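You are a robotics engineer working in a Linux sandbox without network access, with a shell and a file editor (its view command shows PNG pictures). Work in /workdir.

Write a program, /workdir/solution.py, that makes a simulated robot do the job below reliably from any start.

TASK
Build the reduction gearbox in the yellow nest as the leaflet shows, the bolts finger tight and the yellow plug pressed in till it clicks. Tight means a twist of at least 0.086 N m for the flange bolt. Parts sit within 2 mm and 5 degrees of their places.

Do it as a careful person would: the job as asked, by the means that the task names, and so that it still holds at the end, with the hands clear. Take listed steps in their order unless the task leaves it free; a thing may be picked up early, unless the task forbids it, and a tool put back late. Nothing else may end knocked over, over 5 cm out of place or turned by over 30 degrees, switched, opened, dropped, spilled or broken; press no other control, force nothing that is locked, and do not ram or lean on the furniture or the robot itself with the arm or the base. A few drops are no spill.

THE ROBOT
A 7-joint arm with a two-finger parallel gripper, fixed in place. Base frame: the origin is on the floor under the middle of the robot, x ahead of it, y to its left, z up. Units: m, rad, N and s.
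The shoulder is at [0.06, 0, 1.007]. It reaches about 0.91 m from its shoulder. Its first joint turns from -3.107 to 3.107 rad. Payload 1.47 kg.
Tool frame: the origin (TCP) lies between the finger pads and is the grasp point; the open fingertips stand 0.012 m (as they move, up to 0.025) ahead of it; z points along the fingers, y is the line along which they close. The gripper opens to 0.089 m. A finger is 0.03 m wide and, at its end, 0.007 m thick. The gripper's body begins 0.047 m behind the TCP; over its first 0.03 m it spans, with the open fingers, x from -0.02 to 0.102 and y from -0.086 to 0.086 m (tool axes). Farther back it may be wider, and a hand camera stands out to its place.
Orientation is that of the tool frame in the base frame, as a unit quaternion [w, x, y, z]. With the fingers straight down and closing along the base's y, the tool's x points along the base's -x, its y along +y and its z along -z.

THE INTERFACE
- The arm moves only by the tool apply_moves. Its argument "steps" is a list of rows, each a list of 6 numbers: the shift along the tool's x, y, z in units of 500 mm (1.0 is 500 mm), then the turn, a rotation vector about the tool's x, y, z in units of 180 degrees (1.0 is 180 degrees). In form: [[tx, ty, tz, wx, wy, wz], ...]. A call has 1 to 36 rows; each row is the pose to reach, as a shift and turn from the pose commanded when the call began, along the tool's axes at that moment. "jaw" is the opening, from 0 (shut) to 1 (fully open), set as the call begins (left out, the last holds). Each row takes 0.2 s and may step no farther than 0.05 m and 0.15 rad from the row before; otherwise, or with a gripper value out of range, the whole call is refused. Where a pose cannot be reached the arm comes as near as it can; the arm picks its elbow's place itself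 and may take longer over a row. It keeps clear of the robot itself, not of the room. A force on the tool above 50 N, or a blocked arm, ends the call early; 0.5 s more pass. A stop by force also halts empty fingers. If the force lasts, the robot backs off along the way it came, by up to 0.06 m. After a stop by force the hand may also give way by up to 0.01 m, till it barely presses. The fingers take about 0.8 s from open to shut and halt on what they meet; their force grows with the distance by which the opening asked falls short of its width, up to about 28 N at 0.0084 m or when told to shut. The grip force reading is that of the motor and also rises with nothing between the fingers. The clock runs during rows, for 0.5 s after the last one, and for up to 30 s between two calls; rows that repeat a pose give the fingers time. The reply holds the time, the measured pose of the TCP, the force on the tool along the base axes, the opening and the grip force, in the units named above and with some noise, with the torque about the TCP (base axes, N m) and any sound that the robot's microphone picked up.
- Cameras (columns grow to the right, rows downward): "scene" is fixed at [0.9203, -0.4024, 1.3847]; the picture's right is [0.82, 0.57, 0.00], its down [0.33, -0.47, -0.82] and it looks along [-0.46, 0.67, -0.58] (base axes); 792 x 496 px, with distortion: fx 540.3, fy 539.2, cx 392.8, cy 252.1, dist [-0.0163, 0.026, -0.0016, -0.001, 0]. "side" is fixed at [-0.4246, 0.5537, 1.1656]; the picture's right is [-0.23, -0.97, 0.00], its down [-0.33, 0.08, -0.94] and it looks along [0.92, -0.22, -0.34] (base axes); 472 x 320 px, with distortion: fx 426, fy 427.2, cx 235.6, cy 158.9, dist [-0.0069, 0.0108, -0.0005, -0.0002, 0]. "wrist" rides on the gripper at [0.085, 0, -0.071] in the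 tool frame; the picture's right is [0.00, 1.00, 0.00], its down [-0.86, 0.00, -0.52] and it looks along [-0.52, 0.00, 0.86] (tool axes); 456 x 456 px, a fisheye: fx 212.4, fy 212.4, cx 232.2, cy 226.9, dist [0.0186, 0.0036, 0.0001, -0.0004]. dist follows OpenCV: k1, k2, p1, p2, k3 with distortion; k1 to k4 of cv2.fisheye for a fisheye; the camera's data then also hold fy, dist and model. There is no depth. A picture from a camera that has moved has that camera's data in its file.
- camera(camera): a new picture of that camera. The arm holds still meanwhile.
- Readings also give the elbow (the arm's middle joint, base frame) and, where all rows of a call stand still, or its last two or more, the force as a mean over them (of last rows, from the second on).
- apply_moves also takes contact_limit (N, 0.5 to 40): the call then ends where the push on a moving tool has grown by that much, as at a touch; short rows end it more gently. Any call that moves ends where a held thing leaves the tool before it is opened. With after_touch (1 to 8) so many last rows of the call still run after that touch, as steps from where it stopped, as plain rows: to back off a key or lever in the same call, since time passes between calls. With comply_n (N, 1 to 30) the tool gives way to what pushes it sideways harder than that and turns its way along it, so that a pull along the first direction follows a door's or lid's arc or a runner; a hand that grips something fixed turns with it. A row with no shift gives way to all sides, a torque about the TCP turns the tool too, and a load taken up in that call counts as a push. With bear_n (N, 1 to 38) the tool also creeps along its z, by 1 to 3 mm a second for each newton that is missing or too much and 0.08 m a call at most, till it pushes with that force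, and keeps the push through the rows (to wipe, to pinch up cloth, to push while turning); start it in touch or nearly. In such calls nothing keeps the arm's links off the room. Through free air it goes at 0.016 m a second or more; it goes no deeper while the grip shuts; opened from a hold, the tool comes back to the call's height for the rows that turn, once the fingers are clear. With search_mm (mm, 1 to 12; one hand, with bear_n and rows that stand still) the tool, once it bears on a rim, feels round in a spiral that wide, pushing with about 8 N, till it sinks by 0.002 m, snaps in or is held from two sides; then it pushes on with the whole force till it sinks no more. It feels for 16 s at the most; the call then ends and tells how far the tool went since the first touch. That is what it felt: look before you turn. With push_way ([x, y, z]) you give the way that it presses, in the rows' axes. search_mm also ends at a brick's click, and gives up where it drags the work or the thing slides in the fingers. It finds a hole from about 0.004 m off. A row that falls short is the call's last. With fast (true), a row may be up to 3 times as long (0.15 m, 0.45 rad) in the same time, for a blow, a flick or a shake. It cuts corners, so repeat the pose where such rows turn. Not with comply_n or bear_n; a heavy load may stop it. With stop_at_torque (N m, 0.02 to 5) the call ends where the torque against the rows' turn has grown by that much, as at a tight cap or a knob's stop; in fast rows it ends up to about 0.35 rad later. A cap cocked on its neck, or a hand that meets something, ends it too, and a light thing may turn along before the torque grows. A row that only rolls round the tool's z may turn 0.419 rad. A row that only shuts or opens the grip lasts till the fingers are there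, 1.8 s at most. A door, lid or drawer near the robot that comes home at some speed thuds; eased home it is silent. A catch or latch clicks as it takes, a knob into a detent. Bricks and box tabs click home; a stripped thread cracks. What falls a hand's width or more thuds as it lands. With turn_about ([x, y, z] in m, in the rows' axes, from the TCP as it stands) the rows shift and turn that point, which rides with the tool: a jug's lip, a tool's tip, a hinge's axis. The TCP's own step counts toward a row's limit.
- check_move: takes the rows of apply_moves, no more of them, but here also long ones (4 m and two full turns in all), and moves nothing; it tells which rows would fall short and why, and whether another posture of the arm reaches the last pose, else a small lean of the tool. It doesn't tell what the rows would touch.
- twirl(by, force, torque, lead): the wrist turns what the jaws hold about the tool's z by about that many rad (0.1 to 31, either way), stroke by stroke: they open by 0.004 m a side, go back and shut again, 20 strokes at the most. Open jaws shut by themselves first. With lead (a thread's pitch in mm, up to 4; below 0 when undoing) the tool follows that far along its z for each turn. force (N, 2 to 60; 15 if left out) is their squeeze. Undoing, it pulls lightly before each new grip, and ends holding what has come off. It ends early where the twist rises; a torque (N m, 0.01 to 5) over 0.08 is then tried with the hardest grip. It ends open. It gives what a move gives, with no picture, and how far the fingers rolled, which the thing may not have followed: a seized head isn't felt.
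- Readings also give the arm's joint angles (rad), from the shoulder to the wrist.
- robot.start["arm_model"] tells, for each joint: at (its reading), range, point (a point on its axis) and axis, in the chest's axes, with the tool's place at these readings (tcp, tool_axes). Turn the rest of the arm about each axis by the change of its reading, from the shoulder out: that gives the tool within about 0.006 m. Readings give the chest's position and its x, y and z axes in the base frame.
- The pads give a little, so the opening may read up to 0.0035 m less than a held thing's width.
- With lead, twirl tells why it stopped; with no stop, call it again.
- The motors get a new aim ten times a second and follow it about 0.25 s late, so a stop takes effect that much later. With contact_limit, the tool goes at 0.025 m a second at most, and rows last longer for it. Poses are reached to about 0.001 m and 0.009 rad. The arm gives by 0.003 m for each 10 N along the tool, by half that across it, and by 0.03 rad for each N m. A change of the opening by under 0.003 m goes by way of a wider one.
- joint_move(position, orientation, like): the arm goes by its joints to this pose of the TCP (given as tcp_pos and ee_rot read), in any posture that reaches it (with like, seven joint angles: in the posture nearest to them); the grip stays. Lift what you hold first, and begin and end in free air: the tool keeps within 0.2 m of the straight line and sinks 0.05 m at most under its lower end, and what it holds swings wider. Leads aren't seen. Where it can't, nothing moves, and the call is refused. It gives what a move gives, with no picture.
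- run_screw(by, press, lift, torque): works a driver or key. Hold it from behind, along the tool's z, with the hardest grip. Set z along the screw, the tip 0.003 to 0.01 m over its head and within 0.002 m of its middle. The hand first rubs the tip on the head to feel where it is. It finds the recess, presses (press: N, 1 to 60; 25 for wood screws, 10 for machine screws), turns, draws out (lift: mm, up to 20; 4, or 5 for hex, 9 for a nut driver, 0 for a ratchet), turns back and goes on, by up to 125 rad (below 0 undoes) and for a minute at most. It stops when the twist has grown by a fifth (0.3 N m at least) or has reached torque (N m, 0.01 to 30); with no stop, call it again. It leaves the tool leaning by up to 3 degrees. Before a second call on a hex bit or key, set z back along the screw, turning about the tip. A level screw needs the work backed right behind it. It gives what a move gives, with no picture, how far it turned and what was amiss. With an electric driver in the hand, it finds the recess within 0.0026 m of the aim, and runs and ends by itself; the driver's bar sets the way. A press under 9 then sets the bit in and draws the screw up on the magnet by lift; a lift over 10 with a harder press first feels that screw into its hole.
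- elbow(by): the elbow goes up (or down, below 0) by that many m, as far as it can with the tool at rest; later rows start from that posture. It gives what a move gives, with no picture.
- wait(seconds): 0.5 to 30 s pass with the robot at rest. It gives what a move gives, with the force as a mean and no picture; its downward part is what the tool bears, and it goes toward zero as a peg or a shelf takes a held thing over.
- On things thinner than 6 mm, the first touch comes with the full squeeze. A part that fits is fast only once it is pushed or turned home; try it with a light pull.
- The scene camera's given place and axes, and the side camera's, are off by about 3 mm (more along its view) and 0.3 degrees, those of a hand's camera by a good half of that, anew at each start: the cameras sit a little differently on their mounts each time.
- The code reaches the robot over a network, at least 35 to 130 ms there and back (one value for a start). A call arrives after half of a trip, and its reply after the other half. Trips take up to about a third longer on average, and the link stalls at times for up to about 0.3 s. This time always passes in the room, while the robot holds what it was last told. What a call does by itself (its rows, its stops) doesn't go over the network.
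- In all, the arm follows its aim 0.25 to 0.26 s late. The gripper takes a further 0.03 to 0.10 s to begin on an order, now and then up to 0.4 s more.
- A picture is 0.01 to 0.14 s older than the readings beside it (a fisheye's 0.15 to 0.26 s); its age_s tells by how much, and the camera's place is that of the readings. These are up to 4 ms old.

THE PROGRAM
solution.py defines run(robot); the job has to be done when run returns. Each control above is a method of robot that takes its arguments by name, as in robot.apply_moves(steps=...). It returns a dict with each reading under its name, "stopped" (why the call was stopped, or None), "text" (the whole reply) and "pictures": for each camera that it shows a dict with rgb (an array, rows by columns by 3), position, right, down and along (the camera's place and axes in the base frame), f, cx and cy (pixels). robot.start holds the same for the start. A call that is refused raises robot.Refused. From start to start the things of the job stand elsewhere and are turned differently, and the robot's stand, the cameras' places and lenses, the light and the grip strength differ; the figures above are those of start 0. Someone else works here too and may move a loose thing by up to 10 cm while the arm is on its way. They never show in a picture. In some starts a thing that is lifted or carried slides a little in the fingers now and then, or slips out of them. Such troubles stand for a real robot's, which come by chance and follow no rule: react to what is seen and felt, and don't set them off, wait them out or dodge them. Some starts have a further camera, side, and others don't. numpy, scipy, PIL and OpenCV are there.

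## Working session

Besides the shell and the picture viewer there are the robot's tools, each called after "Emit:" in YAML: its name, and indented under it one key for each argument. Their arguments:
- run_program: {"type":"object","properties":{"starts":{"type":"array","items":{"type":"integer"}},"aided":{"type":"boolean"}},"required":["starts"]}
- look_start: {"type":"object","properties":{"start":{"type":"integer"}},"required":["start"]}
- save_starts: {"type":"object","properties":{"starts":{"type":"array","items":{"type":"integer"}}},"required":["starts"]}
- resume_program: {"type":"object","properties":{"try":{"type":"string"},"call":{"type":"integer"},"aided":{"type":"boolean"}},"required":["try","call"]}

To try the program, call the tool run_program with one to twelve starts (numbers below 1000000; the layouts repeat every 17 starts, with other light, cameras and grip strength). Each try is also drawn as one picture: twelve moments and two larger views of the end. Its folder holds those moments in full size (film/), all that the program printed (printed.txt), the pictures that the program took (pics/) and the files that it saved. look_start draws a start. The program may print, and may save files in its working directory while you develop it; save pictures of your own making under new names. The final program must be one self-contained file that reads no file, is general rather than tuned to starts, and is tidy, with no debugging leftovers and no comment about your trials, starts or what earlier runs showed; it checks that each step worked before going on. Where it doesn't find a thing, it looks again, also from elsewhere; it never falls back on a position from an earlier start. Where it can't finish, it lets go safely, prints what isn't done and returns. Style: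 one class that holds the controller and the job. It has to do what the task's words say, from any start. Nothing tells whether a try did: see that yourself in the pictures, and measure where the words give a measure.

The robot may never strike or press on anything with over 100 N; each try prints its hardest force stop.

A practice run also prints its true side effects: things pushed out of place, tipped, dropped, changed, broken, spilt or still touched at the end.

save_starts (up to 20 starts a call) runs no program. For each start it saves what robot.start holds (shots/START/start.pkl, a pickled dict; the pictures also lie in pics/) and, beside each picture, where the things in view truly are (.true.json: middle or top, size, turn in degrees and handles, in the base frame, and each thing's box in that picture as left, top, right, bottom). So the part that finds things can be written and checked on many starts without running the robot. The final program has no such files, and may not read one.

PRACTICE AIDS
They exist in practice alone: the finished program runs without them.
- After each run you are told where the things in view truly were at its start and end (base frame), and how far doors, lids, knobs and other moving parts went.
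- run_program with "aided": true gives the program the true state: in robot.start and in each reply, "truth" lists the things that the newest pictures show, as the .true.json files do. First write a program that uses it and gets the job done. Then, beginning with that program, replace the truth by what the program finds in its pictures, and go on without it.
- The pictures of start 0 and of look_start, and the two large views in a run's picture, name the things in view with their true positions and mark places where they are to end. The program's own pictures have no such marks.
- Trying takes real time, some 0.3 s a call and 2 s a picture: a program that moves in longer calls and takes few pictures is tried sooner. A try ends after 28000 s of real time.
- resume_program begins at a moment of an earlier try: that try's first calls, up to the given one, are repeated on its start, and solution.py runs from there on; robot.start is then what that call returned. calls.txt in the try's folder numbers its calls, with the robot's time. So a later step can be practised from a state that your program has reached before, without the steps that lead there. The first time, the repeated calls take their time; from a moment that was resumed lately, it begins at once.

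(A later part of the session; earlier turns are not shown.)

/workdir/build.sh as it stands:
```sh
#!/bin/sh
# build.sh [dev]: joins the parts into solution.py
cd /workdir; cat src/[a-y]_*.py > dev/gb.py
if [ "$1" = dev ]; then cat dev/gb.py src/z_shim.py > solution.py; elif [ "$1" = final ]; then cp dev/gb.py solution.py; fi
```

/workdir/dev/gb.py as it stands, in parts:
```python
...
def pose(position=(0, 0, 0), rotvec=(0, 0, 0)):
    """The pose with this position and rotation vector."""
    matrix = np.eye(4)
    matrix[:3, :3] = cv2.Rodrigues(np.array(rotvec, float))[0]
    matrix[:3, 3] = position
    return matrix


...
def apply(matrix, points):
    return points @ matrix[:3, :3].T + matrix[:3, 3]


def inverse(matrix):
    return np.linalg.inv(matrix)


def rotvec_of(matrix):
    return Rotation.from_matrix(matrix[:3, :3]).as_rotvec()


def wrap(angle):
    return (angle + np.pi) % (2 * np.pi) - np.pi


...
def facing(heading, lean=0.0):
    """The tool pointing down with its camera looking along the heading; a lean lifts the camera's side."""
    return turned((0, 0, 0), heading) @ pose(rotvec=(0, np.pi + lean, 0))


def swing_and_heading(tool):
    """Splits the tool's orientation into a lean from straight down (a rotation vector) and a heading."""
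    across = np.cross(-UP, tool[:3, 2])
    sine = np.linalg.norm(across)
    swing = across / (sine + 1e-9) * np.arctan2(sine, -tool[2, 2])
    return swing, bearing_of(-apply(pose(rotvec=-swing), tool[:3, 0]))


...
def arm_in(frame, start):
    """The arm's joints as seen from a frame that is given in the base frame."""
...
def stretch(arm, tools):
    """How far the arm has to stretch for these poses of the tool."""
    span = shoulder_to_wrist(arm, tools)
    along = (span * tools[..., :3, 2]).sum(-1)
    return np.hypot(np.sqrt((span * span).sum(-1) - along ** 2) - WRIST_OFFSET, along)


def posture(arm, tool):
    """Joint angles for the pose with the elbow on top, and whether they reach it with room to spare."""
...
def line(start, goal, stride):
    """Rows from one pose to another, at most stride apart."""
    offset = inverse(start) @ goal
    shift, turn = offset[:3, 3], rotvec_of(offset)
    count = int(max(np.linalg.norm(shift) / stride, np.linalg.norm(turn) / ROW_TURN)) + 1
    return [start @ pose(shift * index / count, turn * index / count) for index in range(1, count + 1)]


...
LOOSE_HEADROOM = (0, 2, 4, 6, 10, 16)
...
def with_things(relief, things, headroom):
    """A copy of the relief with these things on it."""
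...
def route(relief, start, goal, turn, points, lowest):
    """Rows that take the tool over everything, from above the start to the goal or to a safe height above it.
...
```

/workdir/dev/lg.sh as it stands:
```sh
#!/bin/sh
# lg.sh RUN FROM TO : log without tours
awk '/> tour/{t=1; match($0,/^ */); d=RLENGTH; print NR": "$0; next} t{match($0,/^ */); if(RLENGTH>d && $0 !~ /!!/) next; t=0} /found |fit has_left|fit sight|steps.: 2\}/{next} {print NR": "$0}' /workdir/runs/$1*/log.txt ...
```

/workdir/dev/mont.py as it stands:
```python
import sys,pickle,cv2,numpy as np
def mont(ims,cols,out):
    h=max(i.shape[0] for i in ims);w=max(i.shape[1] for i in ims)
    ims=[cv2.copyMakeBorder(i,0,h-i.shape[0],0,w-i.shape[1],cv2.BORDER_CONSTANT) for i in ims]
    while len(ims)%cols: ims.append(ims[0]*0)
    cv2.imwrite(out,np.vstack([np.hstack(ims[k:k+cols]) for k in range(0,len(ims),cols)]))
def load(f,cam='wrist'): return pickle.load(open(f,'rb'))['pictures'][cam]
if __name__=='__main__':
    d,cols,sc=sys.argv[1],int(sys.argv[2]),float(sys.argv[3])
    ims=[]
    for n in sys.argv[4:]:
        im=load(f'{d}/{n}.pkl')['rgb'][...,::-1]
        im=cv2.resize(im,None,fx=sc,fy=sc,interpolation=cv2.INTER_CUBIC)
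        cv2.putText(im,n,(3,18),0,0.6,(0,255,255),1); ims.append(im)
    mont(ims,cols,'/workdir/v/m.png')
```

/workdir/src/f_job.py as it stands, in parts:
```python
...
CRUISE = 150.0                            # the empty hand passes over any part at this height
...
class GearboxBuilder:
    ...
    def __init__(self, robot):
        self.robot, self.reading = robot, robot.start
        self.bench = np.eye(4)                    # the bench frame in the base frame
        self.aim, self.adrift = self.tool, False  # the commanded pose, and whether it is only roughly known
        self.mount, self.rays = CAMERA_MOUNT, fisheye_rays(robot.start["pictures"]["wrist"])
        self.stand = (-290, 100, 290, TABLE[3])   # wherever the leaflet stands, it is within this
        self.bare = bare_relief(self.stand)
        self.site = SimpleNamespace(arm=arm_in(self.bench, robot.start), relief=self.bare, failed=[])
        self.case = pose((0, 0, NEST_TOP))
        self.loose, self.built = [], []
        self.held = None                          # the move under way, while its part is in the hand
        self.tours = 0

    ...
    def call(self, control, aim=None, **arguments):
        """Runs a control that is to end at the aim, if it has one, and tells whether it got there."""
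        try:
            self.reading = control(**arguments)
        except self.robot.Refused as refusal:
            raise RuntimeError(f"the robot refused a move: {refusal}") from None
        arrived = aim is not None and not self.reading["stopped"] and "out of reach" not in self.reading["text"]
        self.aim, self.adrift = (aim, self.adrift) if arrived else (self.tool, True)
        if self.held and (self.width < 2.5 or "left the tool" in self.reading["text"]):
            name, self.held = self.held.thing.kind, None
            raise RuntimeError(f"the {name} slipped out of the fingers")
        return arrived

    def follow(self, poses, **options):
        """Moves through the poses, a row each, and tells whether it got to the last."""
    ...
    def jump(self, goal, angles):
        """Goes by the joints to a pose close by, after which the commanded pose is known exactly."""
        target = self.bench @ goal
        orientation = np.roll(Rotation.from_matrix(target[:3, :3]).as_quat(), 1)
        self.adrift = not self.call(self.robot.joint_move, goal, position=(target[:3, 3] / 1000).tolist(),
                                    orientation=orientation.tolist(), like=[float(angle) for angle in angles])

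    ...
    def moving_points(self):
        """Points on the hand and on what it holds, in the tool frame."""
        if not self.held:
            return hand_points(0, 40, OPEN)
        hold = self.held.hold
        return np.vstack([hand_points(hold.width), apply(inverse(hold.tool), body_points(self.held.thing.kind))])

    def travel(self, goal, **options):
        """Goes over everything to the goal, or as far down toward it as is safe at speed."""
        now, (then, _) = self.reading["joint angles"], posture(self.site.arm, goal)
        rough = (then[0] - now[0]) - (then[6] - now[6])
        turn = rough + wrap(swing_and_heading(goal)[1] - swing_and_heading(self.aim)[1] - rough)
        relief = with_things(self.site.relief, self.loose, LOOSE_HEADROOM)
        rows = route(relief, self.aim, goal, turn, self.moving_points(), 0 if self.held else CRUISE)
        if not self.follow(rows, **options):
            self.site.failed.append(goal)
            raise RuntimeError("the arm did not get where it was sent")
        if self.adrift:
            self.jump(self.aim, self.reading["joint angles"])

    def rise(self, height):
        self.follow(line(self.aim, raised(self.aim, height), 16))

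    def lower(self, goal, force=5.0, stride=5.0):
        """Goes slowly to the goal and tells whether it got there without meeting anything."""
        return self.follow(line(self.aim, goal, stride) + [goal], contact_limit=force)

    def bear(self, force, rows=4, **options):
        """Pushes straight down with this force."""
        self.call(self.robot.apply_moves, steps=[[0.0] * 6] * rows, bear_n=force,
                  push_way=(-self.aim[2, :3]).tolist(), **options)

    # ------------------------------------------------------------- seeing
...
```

```bash
cd /workdir; cat > dev/t40.py <<'EOF'
from ds import *
S=pickle.load(open('runs/018_start6/survey12.pkl','rb')); arm=arm_in(S['bench'],S['start'])
def fk(angles):
    motion, axes, points = np.eye(4), [], []
    for axis, point, change in zip(arm.axes, arm.points, angles - arm.at):
        axes.append(motion[:3, :3] @ axis); points.append(apply(motion, point))
        turn = pose(rotvec=axis * change); motion = motion @ pose(point - apply(turn, point)) @ turn
    r=motion@arm.tool
    return r, np.c_[np.cross(axes, r[:3, 3] - points), 300 * np.array(axes)].T
def track(q,goal):
    for _ in range(20):
        r,J=fk(q); e=np.r_[goal[:3,3]-r[:3,3],300*rotvec_of(goal@inverse(r))]
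        if np.linalg.norm(e)<0.05: break
        q=q+np.linalg.pinv(J)@e
    return q
rng=np.random.default_rng(0); res=[]
while len(res)<60:
    A,B=[pose((rng.uniform(-430,430),rng.uniform(-170,100),100))@facing(rng.uniform(-3,0.3)) for _ in range(2)]
    (qa,oa),(qb,ob)=posture(arm,A),posture(arm,B)
    if not(oa and ob) or max(stretch(arm,A),stretch(arm,B))>613: continue
    q=qa.copy()
    for g in line(A,B,20): q=track(q,g)
    qb=track(qb,B); qb[6]=q[6]+wrap(qb[6]-q[6])
    d=(fk((q+qb)/2)[0]-B)[:3,3]
    res.append((abs(q[2]),q[1],*d))
res=np.array(sorted(res)); print(res[::3])
EOF
python3 dev/t40.py; grep -n "j\[" runs/018_start6/log.txt | sed -n '1,26p' | sed -e 's/.*\(j\[[^]]*\]\).*/\1/' | uniq | tr '\n' ' '; python3 -c "
import pickle;S=pickle.load(open('/workdir/runs/018_start6/survey12.pkl','rb'));print(S['start']['arm_model']['range'])"
```

```text
[[  0.     0.22  -0.01  -0.01  -0.02]
 [  0.01   0.34  -0.    -0.    -0.  ]
 [  0.02   0.41   0.    -0.    -0.01]
 [  0.03  -0.37   0.     0.     0.01]
 [  0.07  -0.    -0.     0.     0.  ]
 [  0.13   0.45  -0.15  -0.15  -0.48]
 [  0.16   0.28  -0.06  -0.19  -0.43]
 [  0.18  -0.13   0.02   0.08   0.19]
 [  0.21   0.26  -0.16  -0.26  -0.67]
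 [  0.24   0.22  -0.24  -0.25  -0.77]
 [  0.27   0.66  -0.61  -1.07  -2.6 ]
 [  0.33   0.44   0.55  -1.18  -2.8 ]
 [  0.36   0.69  -0.86  -2.3   -5.05]
 [  0.38   0.54   0.97  -1.91  -4.51]
 [  0.41  -0.1    0.13   0.31   0.77]
 [  0.45   0.61   0.85  -3.38  -7.12]
 [  0.48   0.42  -1.22  -2.56  -5.99]
 [  0.52   0.88   1.47  -5.74 -10.96]
 [  0.59   0.76  -5.94  -4.53 -13.99]
 [  0.66   0.37  -2.72  -3.74  -9.67]]
j[ 1.1  0.4  0.4  1.7 -0.1  1.1 -1.3] j[ 1.  -0.3  0.2  2.6  0.1  0.9 -1.8] j[ 0.7 -0.4 -0.2  2.6 -0.1  1.  -2.3] j[ 0.5  0.3 -0.3  1.8  0.   0.9 -2.5] j[ 0.6  0.3 -0.6  2.   0.5  0.8 -1. ] j[ 0.9 -0.1 -0.4  2.4 -0.1  0.9 -0.3] j[ 1.2 -0.2 -0.   2.5 -0.2  0.6  0.4] j[ 1.3  0.3  0.2  1.9 -0.1  1.   0.7] j[ 1.5  0.3 -0.1  1.7  0.2  1.   2.4] j[ 1.3 -0.4 -0.3  2.7 -0.1  0.9  2.4] j[ 1.  -0.5 -0.6  2.5 -0.3  1.   1.9] j[ 0.8  0.5 -0.8  1.7  0.4  1.1  1.1] j[ 1.   0.3 -0.4  2.   0.2  0.9 -0.1] [[-3.05433, 3.05433], [-2.02458, 2.05949], [-3.05433, 3.05433], [-0.05236, 3.15905], [-3.05433, 3.05433], [-1.65806, 3.10669], [-3.05433, 3.05433]]
```

```bash
cd /workdir; python3 - <<'EOF'
import re
p='src/f_job.py'; s=open(p).read()
a=s.index('    def travel(self'); b=s.index('    def rise(self')
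s=s[:a]+'''    def travel(self, goal, **options):
        """Goes over everything to the goal, or as far down toward it as is safe at speed."""
        relief = with_things(self.site.relief, self.loose, LOOSE_HEADROOM)
        for _ in range(3):
            now, (then, _) = self.reading["joint angles"], posture(self.site.arm, goal)
            rough = (then[0] - now[0]) - (then[6] - now[6])
            turn = rough + wrap(swing_and_heading(goal)[1] - swing_and_heading(self.aim)[1] - rough)
            rows = route(relief, self.aim, goal, turn, self.moving_points(), 0 if self.held else CRUISE)
            arrived = self.follow(rows, **options)
            if self.reading["stopped"]:
                break
            self.settle()
            if arrived:
                return
        self.site.failed.append(goal)
        raise RuntimeError("the arm did not get where it was sent")

    def settle(self):
        """Brings the elbow back on top, from where it wanders off on the way, and the tool onto its aim."""
        aim = self.aim
        if abs(self.reading["joint angles"][2]) > 0.3:
            self.call(self.robot.elbow, by=0.3)
        self.jump(aim, [*posture(self.site.arm, aim)[0][:6], self.reading["joint angles"][6]])

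'''+s[b:]
s=s.replace('''        self.aim, self.adrift = self.tool, False  # the commanded pose, and whether it is only roughly known
''','''        self.aim = self.tool                      # the commanded pose
''')
s=s.replace("self.aim, self.adrift = (aim, self.adrift) if arrived else (self.tool, True)","self.aim = aim if arrived else self.tool")
s=s.replace('''        self.adrift = not self.call(self.robot.joint_move, goal, position=(target[:3, 3] / 1000).tolist(),
                                    orientation=orientation.tolist(), like=[float(angle) for angle in angles])''','''        self.call(self.robot.joint_move, goal, position=(target[:3, 3] / 1000).tolist(),
                  orientation=orientation.tolist(), like=[float(angle) for angle in angles])''')
open(p,'w').write(s)
EOF
grep -n adrift src/*; ./build.sh dev; python3 -c "import solution"
```

```text
(no output)
```

Emit:
run_program:
  starts: [6,1,5,9]
  aided: true

```text
start 6: the program ran to its end; ended at 1352 s after 591 calls; force stops 0; side effects: none; picture: runs/019_start6/film.png
truly, at the start (base frame, m): lower reducer case middle [0.091, 0.415, 0.743], turned -58.0 degrees; reducer cover middle [0.173, 0.525, 0.757], turned -48.0 degrees; sealed ball bearing middle [0.253, 0.254, 0.736], turned 57.0 degrees; sealed ball bearing middle [0.539, -0.043, 0.736], turned -99.0 degrees; sealed ball bearing middle [0.482, 0.063, 0.736], turned 160.0 degrees; sealed ball bearing middle [0.533, 0.313, 0.736], turned 43.0 degrees; sealed ball bearing middle [0.447, 0.023, 0.736], turned -78.0 degrees; sealed ball bearing middle [0.699, 0.043, 0.736], turned 102.0 degrees; splined input shaft middle [0.546, 0.024, 0.774], turned 7.0 degrees; short layshaft middle [0.471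, 0.318, 0.771], turned -43.0 degrees; plain drive shaft middle [0.611, 0.12, 0.784], turned -45.0 degrees; reducer gear middle [-0.005, 0.541, 0.736], turned -26.0 degrees; reducer gear middle [0.067, 0.613, 0.736], turned 117.0 degrees; brass spacer tube middle [0.351, 0.158, 0.739], turned -114.0 degrees; black dowel middle [0.388, 0.179, 0.741], turned 147.0 degrees; black dowel middle [0.459, 0.104, 0.741], turned 133.0 degrees
truly, at the end (base frame, m): lower reducer case middle [0.374, 0.332, 0.755], turned -45.0 degrees; reducer cover middle [0.374, 0.332, 0.795], turned -45.0 degrees; sealed ball bearing middle [0.4, 0.304, 0.762], turned -41.0 degrees; sealed ball bearing middle [0.4, 0.304, 0.807], turned -83.0 degrees; sealed ball bearing middle [0.373, 0.33, 0.807], turned -68.0 degrees; sealed ball bearing middle [0.346, 0.357, 0.808], turned -172.0 degrees; sealed ball bearing middle [0.347, 0.357, 0.762], turned 53.0 degrees; sealed ball bearing middle [0.373, 0.33, 0.762], turned -136.0 degrees; splined input shaft middle [0.347, 0.357, 0.8], turned 108.0 degrees; short layshaft middle [0.373, 0.331, 0.785], turned 47.0 degrees; plain drive shaft middle [0.4, 0.304, 0.8], turned -14.0 degrees; reducer gear middle [0.373, 0.331, 0.793], turned -6.0 degrees; reducer gear middle [0.4, 0.304, 0.777], turned 68.0 degrees; brass spacer tube middle [0.399, 0.304, 0.792], turned -104.0 degrees; black dowel middle [0.327, 0.326, 0.767], turned -162.0 degrees; black dowel middle [0.414, 0.346, 0.767], turned -150.0 degrees
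Setback: the bearing could not be gripped.
Setback: the bearing slipped out of the fingers.
The gearbox is built, with its bolts tight and its plug in.
clock 1352 calls 590 pics 83 cpu 91

start 1: the program ran to its end; ended at 1131 s after 696 calls; force stops 0; side effects: none; picture: runs/019_start1/film.png
truly, at the start (base frame, m): lower reducer case middle [0.17, 0.419, 0.743], turned 94.0 degrees; reducer cover middle [0.238, 0.601, 0.757], turned -52.0 degrees; sealed ball bearing middle [0.413, 0.205, 0.736], turned -10.0 degrees; sealed ball bearing middle [0.408, 0.13, 0.736], turned 82.0 degrees; sealed ball bearing middle [0.555, 0.028, 0.736], turned -58.0 degrees; sealed ball bearing middle [0.265, 0.32, 0.736], turned -59.0 degrees; sealed ball bearing middle [0.344, 0.23, 0.736], turned -75.0 degrees; sealed ball bearing middle [0.505, 0.402, 0.736], turned 4.0 degrees; splined input shaft middle [0.377, 0.309, 0.786], turned 31.0 degrees; short layshaft middle [0.46, 0.107, 0.759], turned -84.0 degrees; plain drive shaft middle [0.611, 0.191, 0.784], turned -45.0 degrees; reducer gear middle [0.084, 0.57, 0.736], turned -10.0 degrees; reducer gear middle [0.204, 0.774, 0.736], turned -154.0 degrees; brass spacer tube middle [0.306, 0.514, 0.739], turned 133.0 degrees; black dowel middle [0.37, 0.398, 0.753], turned -166.0 degrees; black dowel middle [0.494, 0.061, 0.741], turned -144.0 degrees
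truly, at the end (base frame, m): lower reducer case middle [0.374, 0.404, 0.755], turned -46.0 degrees; reducer cover middle [0.374, 0.405, 0.795], turned -46.0 degrees; sealed ball bearing middle [0.399, 0.375, 0.807], turned 53.0 degrees; sealed ball bearing middle [0.347, 0.429, 0.762], turned -162.0 degrees; sealed ball bearing middle [0.399, 0.375, 0.762], turned 72.0 degrees; sealed ball bearing middle [0.373, 0.402, 0.807], turned 10.0 degrees; sealed ball bearing middle [0.373, 0.402, 0.762], turned 22.0 degrees; sealed ball bearing middle [0.347, 0.429, 0.808], turned 113.0 degrees; splined input shaft middle [0.347, 0.429, 0.8], turned 90.0 degrees; short layshaft middle [0.373, 0.402, 0.785], turned 20.0 degrees; plain drive shaft middle [0.399, 0.375, 0.8], turned -16.0 degrees; reducer gear middle [0.4, 0.375, 0.777], turned -51.0 degrees; reducer gear middle [0.373, 0.403, 0.793], turned -109.0 degrees; brass spacer tube middle [0.399, 0.375, 0.792], turned 48.0 degrees; black dowel middle [0.327, 0.398, 0.767], turned -25.0 degrees; black dowel middle [0.414, 0.417, 0.767], turned -107.0 degrees
Setback: the bolt or a part near it is not where it was.
Setback: the bolt or a part near it is not where it was.
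Setback: the bolt or a part near it is not where it was.
Setback: the bolt or a part near it is not where it was.
Setback: the bolt or a part near it is not where it was.
Setback: the bolt or a part near it is not where it was.
Setback: the bolt or a part near it is not where it was.
Giving up, because the bolt or a part near it is not where it was. Not done: fit a bolt, fit a bolt, fit a bolt, tighten a bolt, tighten a bolt, tighten a bolt, fit the plug.
clock 1131 calls 695 pics 127 cpu 104

start 5: the program ran to its end; ended at 1516 s after 671 calls; force stops 0; side effects: none; picture: runs/019_start5/film.png
truly, at the start (base frame, m): lower reducer case middle [0.131, 0.497, 0.743], turned -41.0 degrees; reducer cover middle [0.216, 0.597, 0.757], turned -45.0 degrees; sealed ball bearing middle [0.211, 0.358, 0.736], turned 105.0 degrees; sealed ball bearing middle [0.266, 0.33, 0.736], turned 96.0 degrees; sealed ball bearing middle [0.566, 0.325, 0.736], turned -70.0 degrees; sealed ball bearing middle [0.572, 0.041, 0.736], turned -12.0 degrees; sealed ball bearing middle [0.47, 0.122, 0.736], turned 130.0 degrees; sealed ball bearing middle [0.351, 0.205, 0.736], turned -20.0 degrees; splined input shaft middle [0.322, 0.404, 0.786], turned 175.0 degrees; short layshaft middle [0.465, 0.459, 0.759], turned 61.0 degrees; plain drive shaft middle [0.611, 0.191, 0.784], turned -45.0 degrees; reducer gear middle [0.022, 0.576, 0.736], turned 131.0 degrees; reducer gear middle [0.092, 0.662, 0.736], turned -177.0 degrees; brass spacer tube middle [0.409, 0.131, 0.739], turned -135.0 degrees; black dowel middle [0.432, 0.392, 0.753], turned 92.0 degrees; black dowel middle [0.686, 0.233, 0.741], turned 120.0 degrees
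truly, at the end (base frame, m): lower reducer case middle [0.374, 0.403, 0.755], turned -45.0 degrees; reducer cover middle [0.374, 0.403, 0.795], turned -45.0 degrees; sealed ball bearing middle [0.373, 0.401, 0.762], turned 175.0 degrees; sealed ball bearing middle [0.346, 0.427, 0.762], turned 173.0 degrees; sealed ball bearing middle [0.346, 0.427, 0.808], turned 157.0 degrees; sealed ball bearing middle [0.373, 0.401, 0.807], turned 104.0 degrees; sealed ball bearing middle [0.399, 0.374, 0.762], turned -99.0 degrees; sealed ball bearing middle [0.4, 0.375, 0.807], turned 49.0 degrees; splined input shaft middle [0.346, 0.427, 0.8], turned -134.0 degrees; short layshaft middle [0.373, 0.401, 0.785], turned 101.0 degrees; plain drive shaft middle [0.4, 0.374, 0.8], turned 150.0 degrees; reducer gear middle [0.4, 0.374, 0.777], turned 87.0 degrees; reducer gear middle [0.373, 0.401, 0.793], turned -167.0 degrees; brass spacer tube middle [0.4, 0.374, 0.792], turned -150.0 degrees; black dowel middle [0.326, 0.397, 0.767], turned -70.0 degrees; black dowel middle [0.414, 0.417, 0.767], turned 143.0 degrees
Setback: the bearing slipped out of the fingers.
Setback: the bearing could not be gripped.
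Setback: the drive shaft slipped out of the fingers.
The gearbox is built, with its bolts tight and its plug in.
clock 1516 calls 670 pics 100 cpu 121

start 9: the program ran to its end; ended at 929 s after 526 calls; force stops 0; side effects: none; picture: runs/019_start9/film.png
truly, at the start (base frame, m): lower reducer case middle [0.472, 0.465, 0.743], turned -177.0 degrees; reducer cover middle [0.511, 0.314, 0.757], turned -91.0 degrees; sealed ball bearing middle [0.592, -0.179, 0.736], turned 116.0 degrees; sealed ball bearing middle [0.544, 0.193, 0.736], turned -158.0 degrees; sealed ball bearing middle [0.635, -0.282, 0.736], turned 57.0 degrees; sealed ball bearing middle [0.326, -0.293, 0.736], turned -111.0 degrees; sealed ball bearing middle [0.406, -0.321, 0.736], turned 41.0 degrees; sealed ball bearing middle [0.351, -0.14, 0.736], turned 5.0 degrees; splined input shaft middle [0.526, 0.107, 0.786], turned -171.0 degrees; short layshaft middle [0.372, -0.239, 0.759], turned -37.0 degrees; plain drive shaft middle [0.517, -0.247, 0.784], turned -90.0 degrees; reducer gear middle [0.386, 0.236, 0.736], turned 85.0 degrees; reducer gear middle [0.605, 0.379, 0.736], turned 6.0 degrees; brass spacer tube middle [0.399, 0.032, 0.739], turned 139.0 degrees; black dowel middle [0.325, -0.25, 0.741], turned 8.0 degrees; black dowel middle [0.404, -0.029, 0.741], turned -121.0 degrees
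truly, at the end (base frame, m): lower reducer case middle [0.501, 0.07, 0.755], turned -90.0 degrees; reducer cover middle [0.511, 0.314, 0.757], turned -91.0 degrees; sealed ball bearing middle [0.499, 0.069, 0.762], turned -134.0 degrees; sealed ball bearing middle [0.544, 0.193, 0.736], turned -158.0 degrees; sealed ball bearing middle [0.635, -0.282, 0.736], turned 57.0 degrees; sealed ball bearing middle [0.326, -0.293, 0.736], turned -111.0 degrees; sealed ball bearing middle [0.498, 0.032, 0.762], turned 180.0 degrees; sealed ball bearing middle [0.499, 0.107, 0.762], turned 120.0 degrees; splined input shaft middle [0.399, 0.32, 0.774], turned -146.0 degrees; short layshaft middle [0.372, -0.239, 0.759], turned -37.0 degrees; plain drive shaft middle [0.498, 0.033, 0.8], turned -42.0 degrees; reducer gear middle [0.386, 0.236, 0.736], turned 85.0 degrees; reducer gear middle [0.498, 0.033, 0.777], turned -11.0 degrees; brass spacer tube middle [0.498, 0.033, 0.792], turned 120.0 degrees; black dowel middle [0.325, -0.25, 0.741], turned 8.0 degrees; black dowel middle [0.404, -0.029, 0.741], turned -121.0 degrees
Setback: the spacer can't be reached to check it.
Setback: the spacer is not to be seen, or there is no way to take it.
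Setback: the spacer is not to be seen, or there is no way to take it.
Setback: the spacer is not to be seen, or there is no way to take it.
Setback: the spacer is not to be seen, or there is no way to take it.
Setback: the spacer is not to be seen, or there is no way to take it.
Setback: the spacer is not to be seen, or there is no way to take it.
Giving up, because the spacer is not to be seen, or there is no way to take it. Not done: fit the spacer, fit the layshaft, fit the layshaft's gear, fit the input shaft, fit an upper bearing, fit an upper bearing, fit an upper bearing, fit a dowel, fit a dowel, fit the cover, fit a bolt, fit a bolt, fit a bolt, tighten a bolt, tighten a bolt, tighten a bolt, fit the plug.
clock 928 calls 525 pics 100 cpu 179
```

View /workdir/runs/019_start6/film.png

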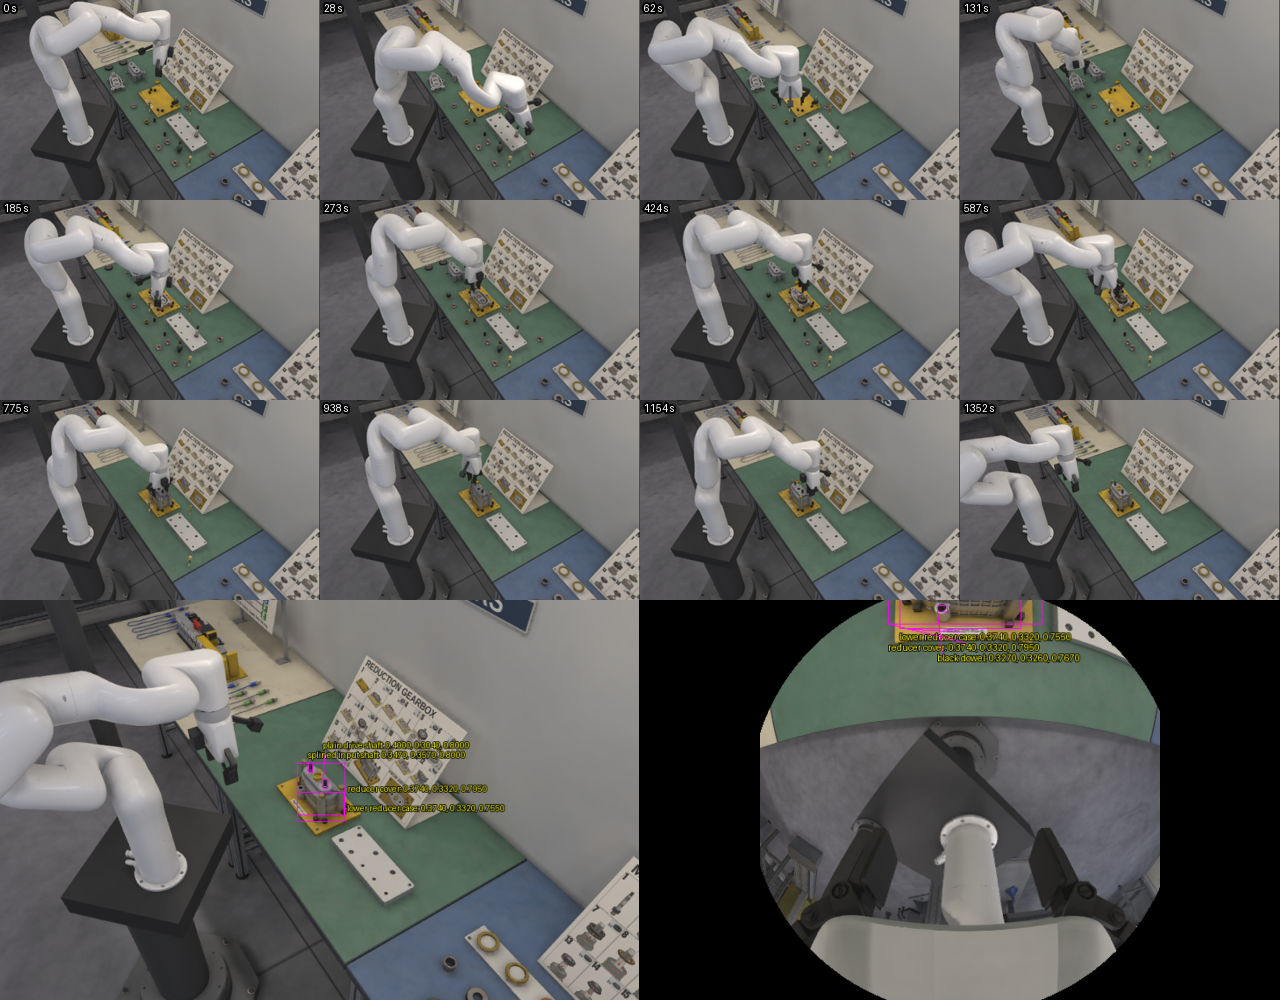

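```bash
cd /workdir; n=$(grep -n "> fit_part the cover" runs/019_start6/log.txt | head -1 | cut -d: -f1); W=200 dev/lg.sh 019_start6 $n | sed -e 's/ j\[[^]]*\]//' | grep -v "jump\|pic[0-9]\|jaw: 0.[1-9]\|steps: [0-9]*}"
```

```text
732: > fit_part the cover
733: > pick [cover[-278.2 -6.7 0. ] tilt0 c0.96 e0.56 a27193 w67 tool [-266.3 -7.3 45.2] h-3 lean0 -> [12.8 -0.2 83.2] h-1 lean0 worth 21.9]
735: . 739 {by: 0.3} [-267.7 -8.2 104.6] h-3 lean0 err w77.2 F[-0.1 -0.2 0.2] out of reach, approached as far as the arm can: row 1
740: sight cover[-278.2 -6.7 0. ] tilt0 c0.96 e0.56 a27193 => cover[-278.1 -6.2 -0. ] tilt0 c1.00 e0.56 a12816 true-seen [-1. 1.4 0. ]
742: . 746 {steps: 13, cl: 5.0} [-266.4 -7.7 45.7] h-3 lean0 err[-0.3 -0.9 0.5] w77.2 F[ 0.2 0.4 -0.3] 
743: . 748 {steps: 1, jaw: 0.0} [-266.4 -7.6 46. ] h-3 lean0 err[-0.3 -0.8 0.8] w66.5 F[ 0. -1.3 0. ] 
744: > insert the cover [ 0. -0. 26.]
747: . 753 {steps: 4, cl: 5.0} [ 12.3 0.1 161.5] h-0 lean0 err[-0.2 0.2 -0.5] w66.5 F[-0.1 -0. -2.8] 
748: . 757 {steps: 17, cl: 5.0} [11.6 0.1 86.3] h-0 lean0 err[-1. 0.3 3.8] w66.5 F[ 0.3 0.3 -2.2] stopped in row 17: TOUCH
749: . 759 {steps: 4, bear_n: 8} [11.6 0.8 86.2] h-0 lean0 err w66.5 F[ 2.1 -5.7 10.2] 
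750: . 776 {steps: 4, bear_n: 10, search_mm: 3} [12.4 -0.6 84.2] h-2 lean0 err w66.5 F[-1.1 4.2 -0.1] | the tool went since the first touch: [-0.0005, -0.0013, -0.002]
751: = 0.18
752: > let_go
755: > check_seated the cover [cover[-278.2 -6.7 0. ] tilt0 c0.96 e0.56 a27193 w67 tool [-266.5 -7.3 46. ] h-3 lean0 -> [12.5 -0.2 84. ] h-1 lean0 worth 21.9] True
758: fit measure_case cover[ 0.6 -0.2 38. ] tilt0 c0.00 e0.51 a0
759: case [ 0.6 -0.2 12. ] -1.29 true-seen [-0.3 2. 0. ] last cover [-0.3 2. 0. ]
760: fit check_seated cover[ 0.5 -0.2 38. ] tilt0 c0.00 e0.51 a0
761: > fit_part a bolt
762: > pick [bolt[ 40. -81.9 0. ] tilt0 c0.63 e0.40 a1177 w13 tool [ 40. -81.9 88.9] h-95 lean0 -> [-69.4 1.4 126.1] h-11 lean0 worth 19.3]
768: sight bolt[ 40. -81.9 0. ] tilt0 c0.63 e0.40 a1177 => bolt[ 39.9 -82.9 0. ] tilt0 c1.10 e0.48 a558 true-seen None
770: . 793 {steps: 14, cl: 5.0} [ 39.9 -82.3 88.7] h-95 lean0 err[ 0. 0.6 -0.2] w22.5 F[-0.1 -0.2 -0.4] 
771: . 794 {steps: 1, jaw: 0.0} [ 39.9 -82.3 88.8] h-95 lean0 err[ 0. 0.6 -0.1] w14.9 F[-0.5 0.5 0.3] 
772: > insert a bolt [-70. 0. 25.2]
775: . 800 {steps: 4, cl: 5.0} [-70.9 2.9 183. ] h-11 lean0 err[-0.9 1.4 -0.3] w14.9 F[ 1.1 0.4 -0.2] 
776: . 803 {steps: 13, cl: 5.0} [-69.3 -0. 126.5] h-11 lean0 err[-0.1 -0.3 2. ] w14.9 F[ 0. -1.1 0.7] stopped in row 13: TOUCH
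777: . 805 {steps: 4, bear_n: 8} [-69.3 0.1 126.5] h-11 lean0 err w14.9 F[ 0.8 -4.5 8.3] 
778: = 0.50
779: > let_go
782: > check_seated a bolt [bolt[ 40. -81.9 0. ] tilt0 c0.63 e0.40 a1177 w13 tool [ 40. -81.3 88.8] h-95 lean0 -> [-70. 1.5 126. ] h-11 lean0 worth 19.3] True
785: fit measure_case cover[ 0.2 -0.8 38. ] tilt0 c0.00 e0.44 a0
786: case [ 0.2 -0.8 12. ] -0.63 true-seen [ 0.1 2.7 -0. ] last bolt None
787: fit check_seated bolt[-68.5 0. 37.2] tilt0 c0.00 e0.41 a0
788: > fit_part a bolt
789: > pick [bolt[420.7 -96.6 0. ] tilt0 c0.99 e0.48 a764 w13 tool [420.7 -96.6 88.9] h-140 lean0 -> [ 68.5 28.4 126.1] h-96 lean0 worth 19.6]
791: . 815 {by: 0.3} [420.9 -94.9 146.3] h-140 lean0 err w22.4 F[0.8 0.3 0.1] out of reach, approached as far as the arm can: row 1
796: sight bolt[420.7 -96.6 0. ] tilt0 c0.99 e0.48 a764 => bolt[419.9 -96.3 0. ] tilt0 c1.04 e0.48 a549 true-seen None
798: . 822 {steps: 13, cl: 5.0} [419.6 -96.8 89.7] h-140 lean0 err[-0.3 -0.4 0.8] w22.4 F[-0.7 0.1 0. ] 
799: . 823 {steps: 1, jaw: 0.0} [419.6 -96.8 89.7] h-140 lean0 err[-0.4 -0.5 0.8] w13.4 F[ 0.2 -0.1 -0.4] 
800: > insert a bolt [68. 30. 25.2]
802: . 827 {by: 0.3} [ 69.4 29. 196.7] h-96 lean0 err w13.4 F[-0. 0.1 -0.7] out of reach, approached as far as the arm can: row 1
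804: . 830 {steps: 4, cl: 5.0} [ 68.6 27.7 183.9] h-96 lean0 err[ 0.1 -0.1 -0.3] w13.4 F[ 0.8 -0.4 -0.3] 
805: . 833 {steps: 13, cl: 5.0} [ 68.8 28.3 127.3] h-96 lean0 err[0.1 0.2 1.9] w13.4 F[-0.3 -0.4 0.6] stopped in row 13: TOUCH
806: . 834 {steps: 4, bear_n: 8} [ 68.8 28.3 127.2] h-96 lean0 err w13.4 F[-0.4 -3.3 7.4] 
807: = 0.30
808: > let_go
811: > check_seated a bolt [bolt[420.7 -96.6 0. ] tilt0 c0.99 e0.48 a764 w13 tool [420.3 -97. 89.7] h-140 lean0 -> [ 68.4 27.8 126.9] h-96 lean0 worth 19.6] True
814: fit measure_case cover[ 0.5 -0.2 38. ] tilt0 c0.00 e0.50 a0
815: case [ 0.5 -0.2 12. ] -0.66 true-seen [-0.3 2.1 -0. ] last bolt None
816: fit check_seated bolt[68.3 28.8 37.2] tilt0 c0.00 e0.38 a0
817: > fit_part a bolt
818: > pick [bolt[173.8 88.7 0. ] tilt0 c1.05 e0.43 a960 w13 tool [173.8 88.7 88.9] h-105 lean0 -> [ 68.1 -31. 126.1] h-96 lean0 worth 19.6]
824: sight bolt[173.8 88.7 0. ] tilt0 c1.05 e0.43 a960 => bolt[173.6 87.9 0. ] tilt0 c1.10 e0.47 a513 true-seen None
826: . 848 {steps: 14, cl: 5.0} [173. 88. 89.4] h-105 lean0 err[-0.6 0.1 0.5] w22.9 F[0.1 0.6 1.1] 
827: . 849 {steps: 1, jaw: 0.0} [172.9 87.8 89.1] h-105 lean0 err[-0.7 -0.1 0.2] w12.7 F[-0.7 0.7 0.1] 
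828: > insert a bolt [ 68. -30. 25.2]
831: . 854 {steps: 4, cl: 5.0} [ 68.5 -31.6 183.5] h-96 lean0 err[ 0.4 -0.2 -0.1] w12.7 F[ 0.7 -0.1 0.1] 
832: . 857 {steps: 13, cl: 5.0} [ 67.7 -31.5 126.5] h-96 lean0 err[ 0.1 -0.4 1.7] w12.7 F[-0.7 1.1 -3.8] stopped in row 13: TOUCH
833: . 858 {steps: 4, bear_n: 8} [ 67.9 -31.1 126.4] h-96 lean0 err w12.7 F[-1.1 -4.5 8. ] 
834: = 0.10
835: > let_go
838: > check_seated a bolt [bolt[173.8 88.7 0. ] tilt0 c1.05 e0.43 a960 w13 tool [173.8 88.4 89.1] h-105 lean0 -> [ 68.1 -31.3 126.3] h-96 lean0 worth 19.6] True
841: fit measure_case cover[ 0.2 -0.4 38. ] tilt0 c0.00 e0.56 a0
842: case [ 0.2 -0.4 12. ] -0.88 true-seen [-1.4 2.3 -0. ] last bolt None
843: fit check_seated bolt[ 68. -30.8 37.2] tilt0 c0.00 e0.46 a0
844: > tighten (-70, 0)
845: > feel_top bolt[-69.8 0.6 32. ] tilt0 0
846: . 868 {steps: 17, jaw: 0.0} [-70.3 2. 148.9] h-1 lean0 err[-0.5 1.3 -4.8] w0.0 F[-0.3 -0.4 -0.5] 
847: . 868 {by: 0.3} [-70.2 1.9 148.9] h-1 lean0 err w0.0 F[ 0.3 1. -0.5] out of reach, approached as far as the arm can: row 1
849: . 872 {steps: 12, cl: 4.0} [-70.1 1.2 133.3] h-1 lean0 err[-0.2 0.5 10.1] w0.0 F[ 0.4 -0.8 0.4] stopped in row 10: TOUCH
851: = 6.09
854: . 878 {steps: 7, cl: 5.0} [-70.2 0.6 127.7] h-11 lean0 err[-0.4 -0. 1.2] w22.7 F[ 0.5 -0.2 0.4] 
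855: . 938 {by: 31, lead: 1.25, torque: 0.15, force: 15} [-69.6 -0. 124.6] h118 lean1 err w22.5 F[0.3 0.4 0. ] | fingers rolled: 19.722 | strokes: 7
856: . 1002 {by: 31, lead: 1.25, torque: 0.15, force: 15} [-71.6 -0.2 121.6] h-34 lean1 err w21.9 F[-0.6 0.1 0.3] | fingers rolled: 12.881 | strokes: 7 | stopped: the
860: fit measure_case cover[-1.5 -0.1 38. ] tilt0 c0.00 e0.42 a0
861: case [-1.5 -0.1 12. ] -0.15 true-seen [-0.4 1.2 -0. ] last bolt None
862: > feel_top bolt[-71.5 0.1 32. ] tilt0 0
863: . 1007 {steps: 9, jaw: 0.0} [-72.2 1.4 153.6] h-0 lean0 err[-0.7 1.3 -0.1] w0.1 F[0.3 0.1 0.2] 
864: . 1008 {by: 0.3} [-72.2 1.4 153.6] h-0 lean0 err w0.1 F[-0.2 0.1 -0.2] out of reach, approached as far as the arm can: row 1
866: . 1012 {steps: 12, cl: 4.0} [-71.5 -0.8 126.9] h-0 lean0 err[ 0.1 -0.9 3.7] w0.1 F[ 1. -0.1 1.3] stopped in row 12: TOUCH
868: = -0.31
869: > tighten (68, 30)
870: > feel_top bolt[66.5 29.7 32. ] tilt0 0
871: . 1019 {steps: 24, jaw: 0.0} [ 53.7 28.1 153.6] h-165 lean0 err[-1.3 0.9 -0.1] w0.1 F[0.3 0.6 0.5] 
872: . 1020 {steps: 4, jaw: 0.0} [ 66.7 29.8 152.6] h180 lean0 err[ 0.2 0.1 -0.7] w0.1 F[ 0.3 -1. 0.9] 
874: . 1023 {steps: 12, cl: 4.0} [ 65.9 29.4 133.2] h180 lean0 err[-0.6 -0.3 10. ] w0.1 F[0. 0. 1.3] stopped in row 9: TOUCH
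876: = 5.99
879: . 1031 {steps: 7, cl: 5.0} [ 66.7 30. 125.6] h-100 lean0 err[ 0.1 0.3 -0.8] w22.8 F[-0.4 -0.4 -0.2] 
880: . 1091 {by: 31, lead: 1.25, torque: 0.15, force: 15} [ 67. 29.8 121.9] h99 lean0 err w19.8 F[ 0.4 0.5 -0.7] | fingers rolled: 18.5 | strokes: 7
881: . 1154 {by: 31, lead: 1.25, torque: 0.15, force: 15} [ 67.6 30.7 120.5] h-97 lean1 err w19.8 F[-0.1 -0.6 -0.5] | fingers rolled: 13.771 | strokes: 7 | stopped: th
885: fit measure_case cover[ 0. 0.6 38. ] tilt0 c0.00 e0.45 a0
886: case [ 0. 0.6 12. ] 0.48 true-seen [-1.2 1.3 -0. ] last bolt None
887: > feel_top bolt[67.8 31.1 32. ] tilt0 0
888: . 1161 {steps: 15, jaw: 0.0} [ 68. 30.5 153.9] h-180 lean0 err[ 0.2 -0.6 0.6] w0.0 F[-0.8 -0.2 0.7] 
890: . 1165 {steps: 12, cl: 4.0} [ 68.8 30.5 126.8] h-179 lean0 err[ 1. -0.7 3.6] w0.0 F[ 0.1 -0.8 1.1] stopped in row 12: TOUCH
892: = -0.41
893: > tighten (68, -30)
894: > feel_top bolt[ 68.3 -28.9 32. ] tilt0 0
895: . 1168 {steps: 6, jaw: 0.0} [ 68.2 -29.3 154.2] h-179 lean0 err[-0.1 -0.4 0.9] w0.0 F[-0.1 0.1 0.3] 
897: . 1171 {steps: 12, cl: 4.0} [ 68.6 -28.1 133.4] h-179 lean0 err[ 0.3 0.8 10.2] w0.0 F[-0.6 -0.3 0.7] stopped in row 9: TOUCH
899: = 6.19
902: . 1178 {steps: 7, cl: 5.0} [ 69. -27.1 126.4] h-100 lean0 err[ 0.7 1.8 -0.2] w22.8 F[0.4 0.4 0. ] 
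903: . 1238 {by: 31, lead: 1.25, torque: 0.15, force: 15} [ 68.7 -29.6 122.6] h111 lean1 err w20.1 F[-0. 0.3 0. ] | fingers rolled: 18.326 | strokes: 7
904: . 1301 {by: 31, lead: 1.25, torque: 0.15, force: 15} [ 68.8 -29.9 119.3] h-121 lean1 err w20.1 F[ 0. 0. -1.2] | fingers rolled: 14.399 | strokes: 7 | stopped: the 
908: fit measure_case cover[ 0.9 -0.8 38. ] tilt0 c0.00 e0.50 a0
909: case [ 0.9 -0.8 12. ] 0.43 true-seen [-1.3 1.9 -0. ] last bolt None
910: > feel_top bolt[ 69.1 -30.3 32. ] tilt0 0
911: . 1307 {steps: 12, jaw: 0.0} [ 69.3 -30.2 153.2] h-179 lean0 err[ 0.2 0.1 -0.1] w0.0 F[ 0.1 -0.2 0.6] 
912: . 1308 {by: 0.3} [ 69.3 -30.2 153.2] h-179 lean0 err w0.0 F[-0.1 -0.3 -0.3] out of reach, approached as far as the arm can: row 1
914: . 1312 {steps: 12, cl: 4.0} [ 68.6 -30.4 126.7] h-179 lean0 err[-0.4 -0.2 3.5] w0.0 F[-0.1 -0.1 -0.3] stopped in row 12: TOUCH
916: = -0.51
917: > fit_part the plug
918: > pick [plug[-134.4 68.9 0. ] tilt0 c1.00 e0.55 a1052 w25 tool [-134.4 68.9 32.9] h-15 lean0 -> [ 0.9 -0.8 118.9] h-30 lean0 worth 20.7]
920: . 1321 {by: 0.3} [-135.9 66.2 92.3] h-15 lean0 err w34.9 F[ 1.1 -0.9 -0.4] out of reach, approached as far as the arm can: row 1
925: sight plug[-134.4 68.9 0. ] tilt0 c1.00 e0.55 a1052 => plug[-134.6 68.9 0. ] tilt0 c1.02 e0.67 a882 true-seen None
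927: . 1327 {steps: 13, cl: 5.0} [-133.5 68.7 32.5] h-15 lean0 err[ 1.1 -0.2 -0.4] w34.9 F[-0.8 -0.1 0.1] 
928: . 1328 {steps: 1, jaw: 0.0} [-133.5 68.7 32.6] h-15 lean0 err[ 1.1 -0.2 -0.3] w24.5 F[ 0.1 -0.3 -0.3] 
929: > insert the plug [ 0. 0. 74.]
932: . 1334 {steps: 7, cl: 5.0} [ 1. -1.9 127.2] h-29 lean0 err[-0.8 -0.6 0.1] w24.5 F[ 0.1 0. -0.6] 
933: . 1335 {steps: 4, cl: 5.0} [ 1.2 -1.5 122.1] h-29 lean0 err[-1.4 -0.8 5. ] w24.5 F[-0.4 0.6 -2. ] stopped in row 3: TOUCH
934: . 1336 {steps: 4, bear_n: 8} [ 1.2 -1.4 121.2] h-29 lean0 err w24.5 F[-2. -2.1 6.6] 
935: . 1340 {steps: 4, bear_n: 10, search_mm: 3} [ 1.2 -1.3 119.4] h-30 lean0 err w24.5 F[-0.5 -0.1 0.6] | the tool went since the first touch: [0.0, 0.0001, -0.0018] 
936: = 0.80
937: . 1342 {steps: 6, bear_n: 18} [ 0.9 -0.9 118.4] h-29 lean0 err w24.5 F[ 0.6 -9.3 17.9] 
938: > let_go
941: > check_seated the plug [plug[-134.4 68.9 0. ] tilt0 c1.00 e0.55 a1052 w25 tool [-133.3 68.7 32.6] h-15 lean0 -> [ 1.8 -1.3 118.6] h-30 lean0 worth 20.7] True
944: fit measure_case cover[ 0.1 -0.5 38. ] tilt0 c0.00 e0.44 a0
945: case [ 0.1 -0.5 12. ] 0.06 true-seen [-0.6 1.6 -0. ] last plug None
946: fit check_seated plug[ 0.5 -0.8 86. ] tilt0 c0.00 e0.69 a0
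947: > leave
948: > free_hand
950: . 1351 {steps: 13, jaw: 1.0} [ 1.8 -256.4 237.6] h-90 lean0 err[ 1.8 -1.4 -11.8] w88.9 F[-0.4 -0. 0.1] 
```

```bash
cd /workdir; grep -B1 -A1 "'by': 0.3" runs/019_start6/log.txt | sed -e 's/ err.* j\[/ j[/' | cut -c1-200 | sed -n 1,28p; grep -h "heard" runs/019*/log.txt | sed -e 's/.*j\[[^]]*\]//' | cut -c1-200; grep -h "lead" runs/019_start6/log.txt | sed -e 's/.*j\[[^]]*\]//' | head -2
```

```text
  . 4 {'steps': 14, 'jaw': 1.0} [-345.5   -4.8  211. ] h30 lean0 j[ 1.1  0.4  0.4  1.7 -0.1  1.1 -1.3] mean force: [-0.15, 0.67, 0.02]
  . 5 {'by': 0.3} [-345.1   -4.7  211.2] h30 lean0 j[ 1.1  0.4  0.4  1.7 -0.1  1.1 -1.3] out of reach, approached as far as the arm can: row 1
  . 6 jump{} [-346.8   -7.6  209.5] h30 lean0 j[ 1.4  0.3  0.1  1.7 -0.   1.1 -1.4] 
--
  . 14 {'steps': 10, 'jaw': 1.0} [  93.3 -128.   198.5] h30 lean0 j[ 0.9 -0.5 -0.3  2.6 -0.2  1.  -2.2] mean force: [0.16, -0.42, 0.32]
  . 15 {'by': 0.3} [  93.1 -128.   198.4] h30 lean0 j[ 0.9 -0.5 -0.3  2.6 -0.2  1.  -2.2] out of reach, approached as far as the arm can: row 1
  . 16 jump{} [  94.1 -126.8  199.5] h30 lean0 j[ 0.6 -0.4 -0.1  2.6 -0.   1.  -2.3] 
--
  . 36 {'steps': 10, 'jaw': 1.0} [-122.   -33.4  180.3] h-90 lean15 j[ 0.6 -0.2  0.6  2.5  0.1  0.6  0.3] mean force: [-0.61, 0.16, -0.01]
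  . 37 {'by': 0.3} [-121.8  -33.4  180.1] h-90 lean15 j[ 0.6 -0.2  0.6  2.5  0.1  0.6  0.3] out of reach, approached as far as the arm can: row 1
  . 39 jump{} [-120.1  -33.7  180.2] h-90 lean15 j[ 1.  -0.2  0.1  2.5 -0.1  0.6  0.4] 
--
  . 42 {'steps': 10, 'jaw': 1.0} [-332.1  -23.8  157.8] h-90 lean0 j[ 1.1  0.3  0.3  1.9 -0.1  1.   0.8] mean force: [-0.29, 0.38, 0.04]
  . 43 {'by': 0.3} [-331.8  -23.8  157.8] h-90 lean0 j[ 1.1  0.3  0.3  1.9 -0.1  1.   0.8] out of reach, approached as far as the arm can: row 1
  . 44 jump{} [-329.8  -25.3  159.8] h-90 lean0 j[ 1.4  0.3  0.1  1.9 -0.   1.   0.7] 
--
  . 60 {'steps': 10, 'jaw': 1.0} [ 147.8 -129.8  199.8] h150 lean0 j[ 0.7 -0.4 -0.3  2.5 -0.1  1.   1.8] mean force: [0.1, 0.09, -0.09]
  . 61 {'by': 0.3} [ 147.8 -129.7  199.9] h150 lean0 j[ 0.7 -0.4 -0.3  2.5 -0.1  1.   1.8] out of reach, approached as far as the arm can: row 1
  . 62 jump{} [ 145.9 -127.1  199. ] h150 lean0 j[ 0.5 -0.4 -0.1  2.5 -0.   1.   1.7] 
--
  . 103 {'steps': 20, 'jaw': 0.34} [ 78.7  59.8 130.6] h-95 lean0 j[ 0.3  0.3  0.4  2.  -0.1  0.9  0.1] 
  . 104 {'by': 0.3} [ 78.9  59.5 130.4] h-95 lean0 j[ 0.3  0.3  0.4  2.  -0.1  0.9  0.1] out of reach, approached as far as the arm can: row 1
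  . 105 jump{} [ 78.1  60.9 131.5] h-95 lean0 j[ 0.6  0.3  0.1  2.  -0.   0.9 -0. ] 
--
  . 115 {'steps': 13} [-108.8 -128.4   80.1] h-70 lean0 j[ 0.8 -0.1  0.3  2.7  0.1  0.6 -0. ] mean force: [-0.9, 0.24, -0.73]
  . 116 {'by': 0.3} [-108.7 -128.2   80.1] h-70 lean0 j[ 0.8 -0.1  0.3  2.7  0.1  0.6 -0. ] out of reach, approached as far as the arm can: row 1
  . 117 jump{} [-110.1 -129.2   78.9] h-70 lean0 j[ 1.  -0.1  0.1  2.7  0.   0.6 -0. ] 
--
 mean force: [-0.49, -1.15, 7.57] | the tool went since the first touch: [-0.0003, -0.0003, -0.0027] | heard: snap | stopped in row 4: it sank and bears again, or is held from two sides; the commanded
 mean force: [-2.9, -1.69, 7.85] | the tool went since the first touch: [0.0, 0.0001, -0.0018] | heard: snap | stopped in row 4: it sank and bears again, or is held from two sides; the commanded pose 
 mean force: [-0.13, 0.07, -0.1] | fingers rolled: 19.722 | strokes: 7
 mean force: [-0.08, -0.19, 0.06] | fingers rolled: 12.881 | strokes: 7 | stopped: the twist at the wrist rose to the torque asked for
```

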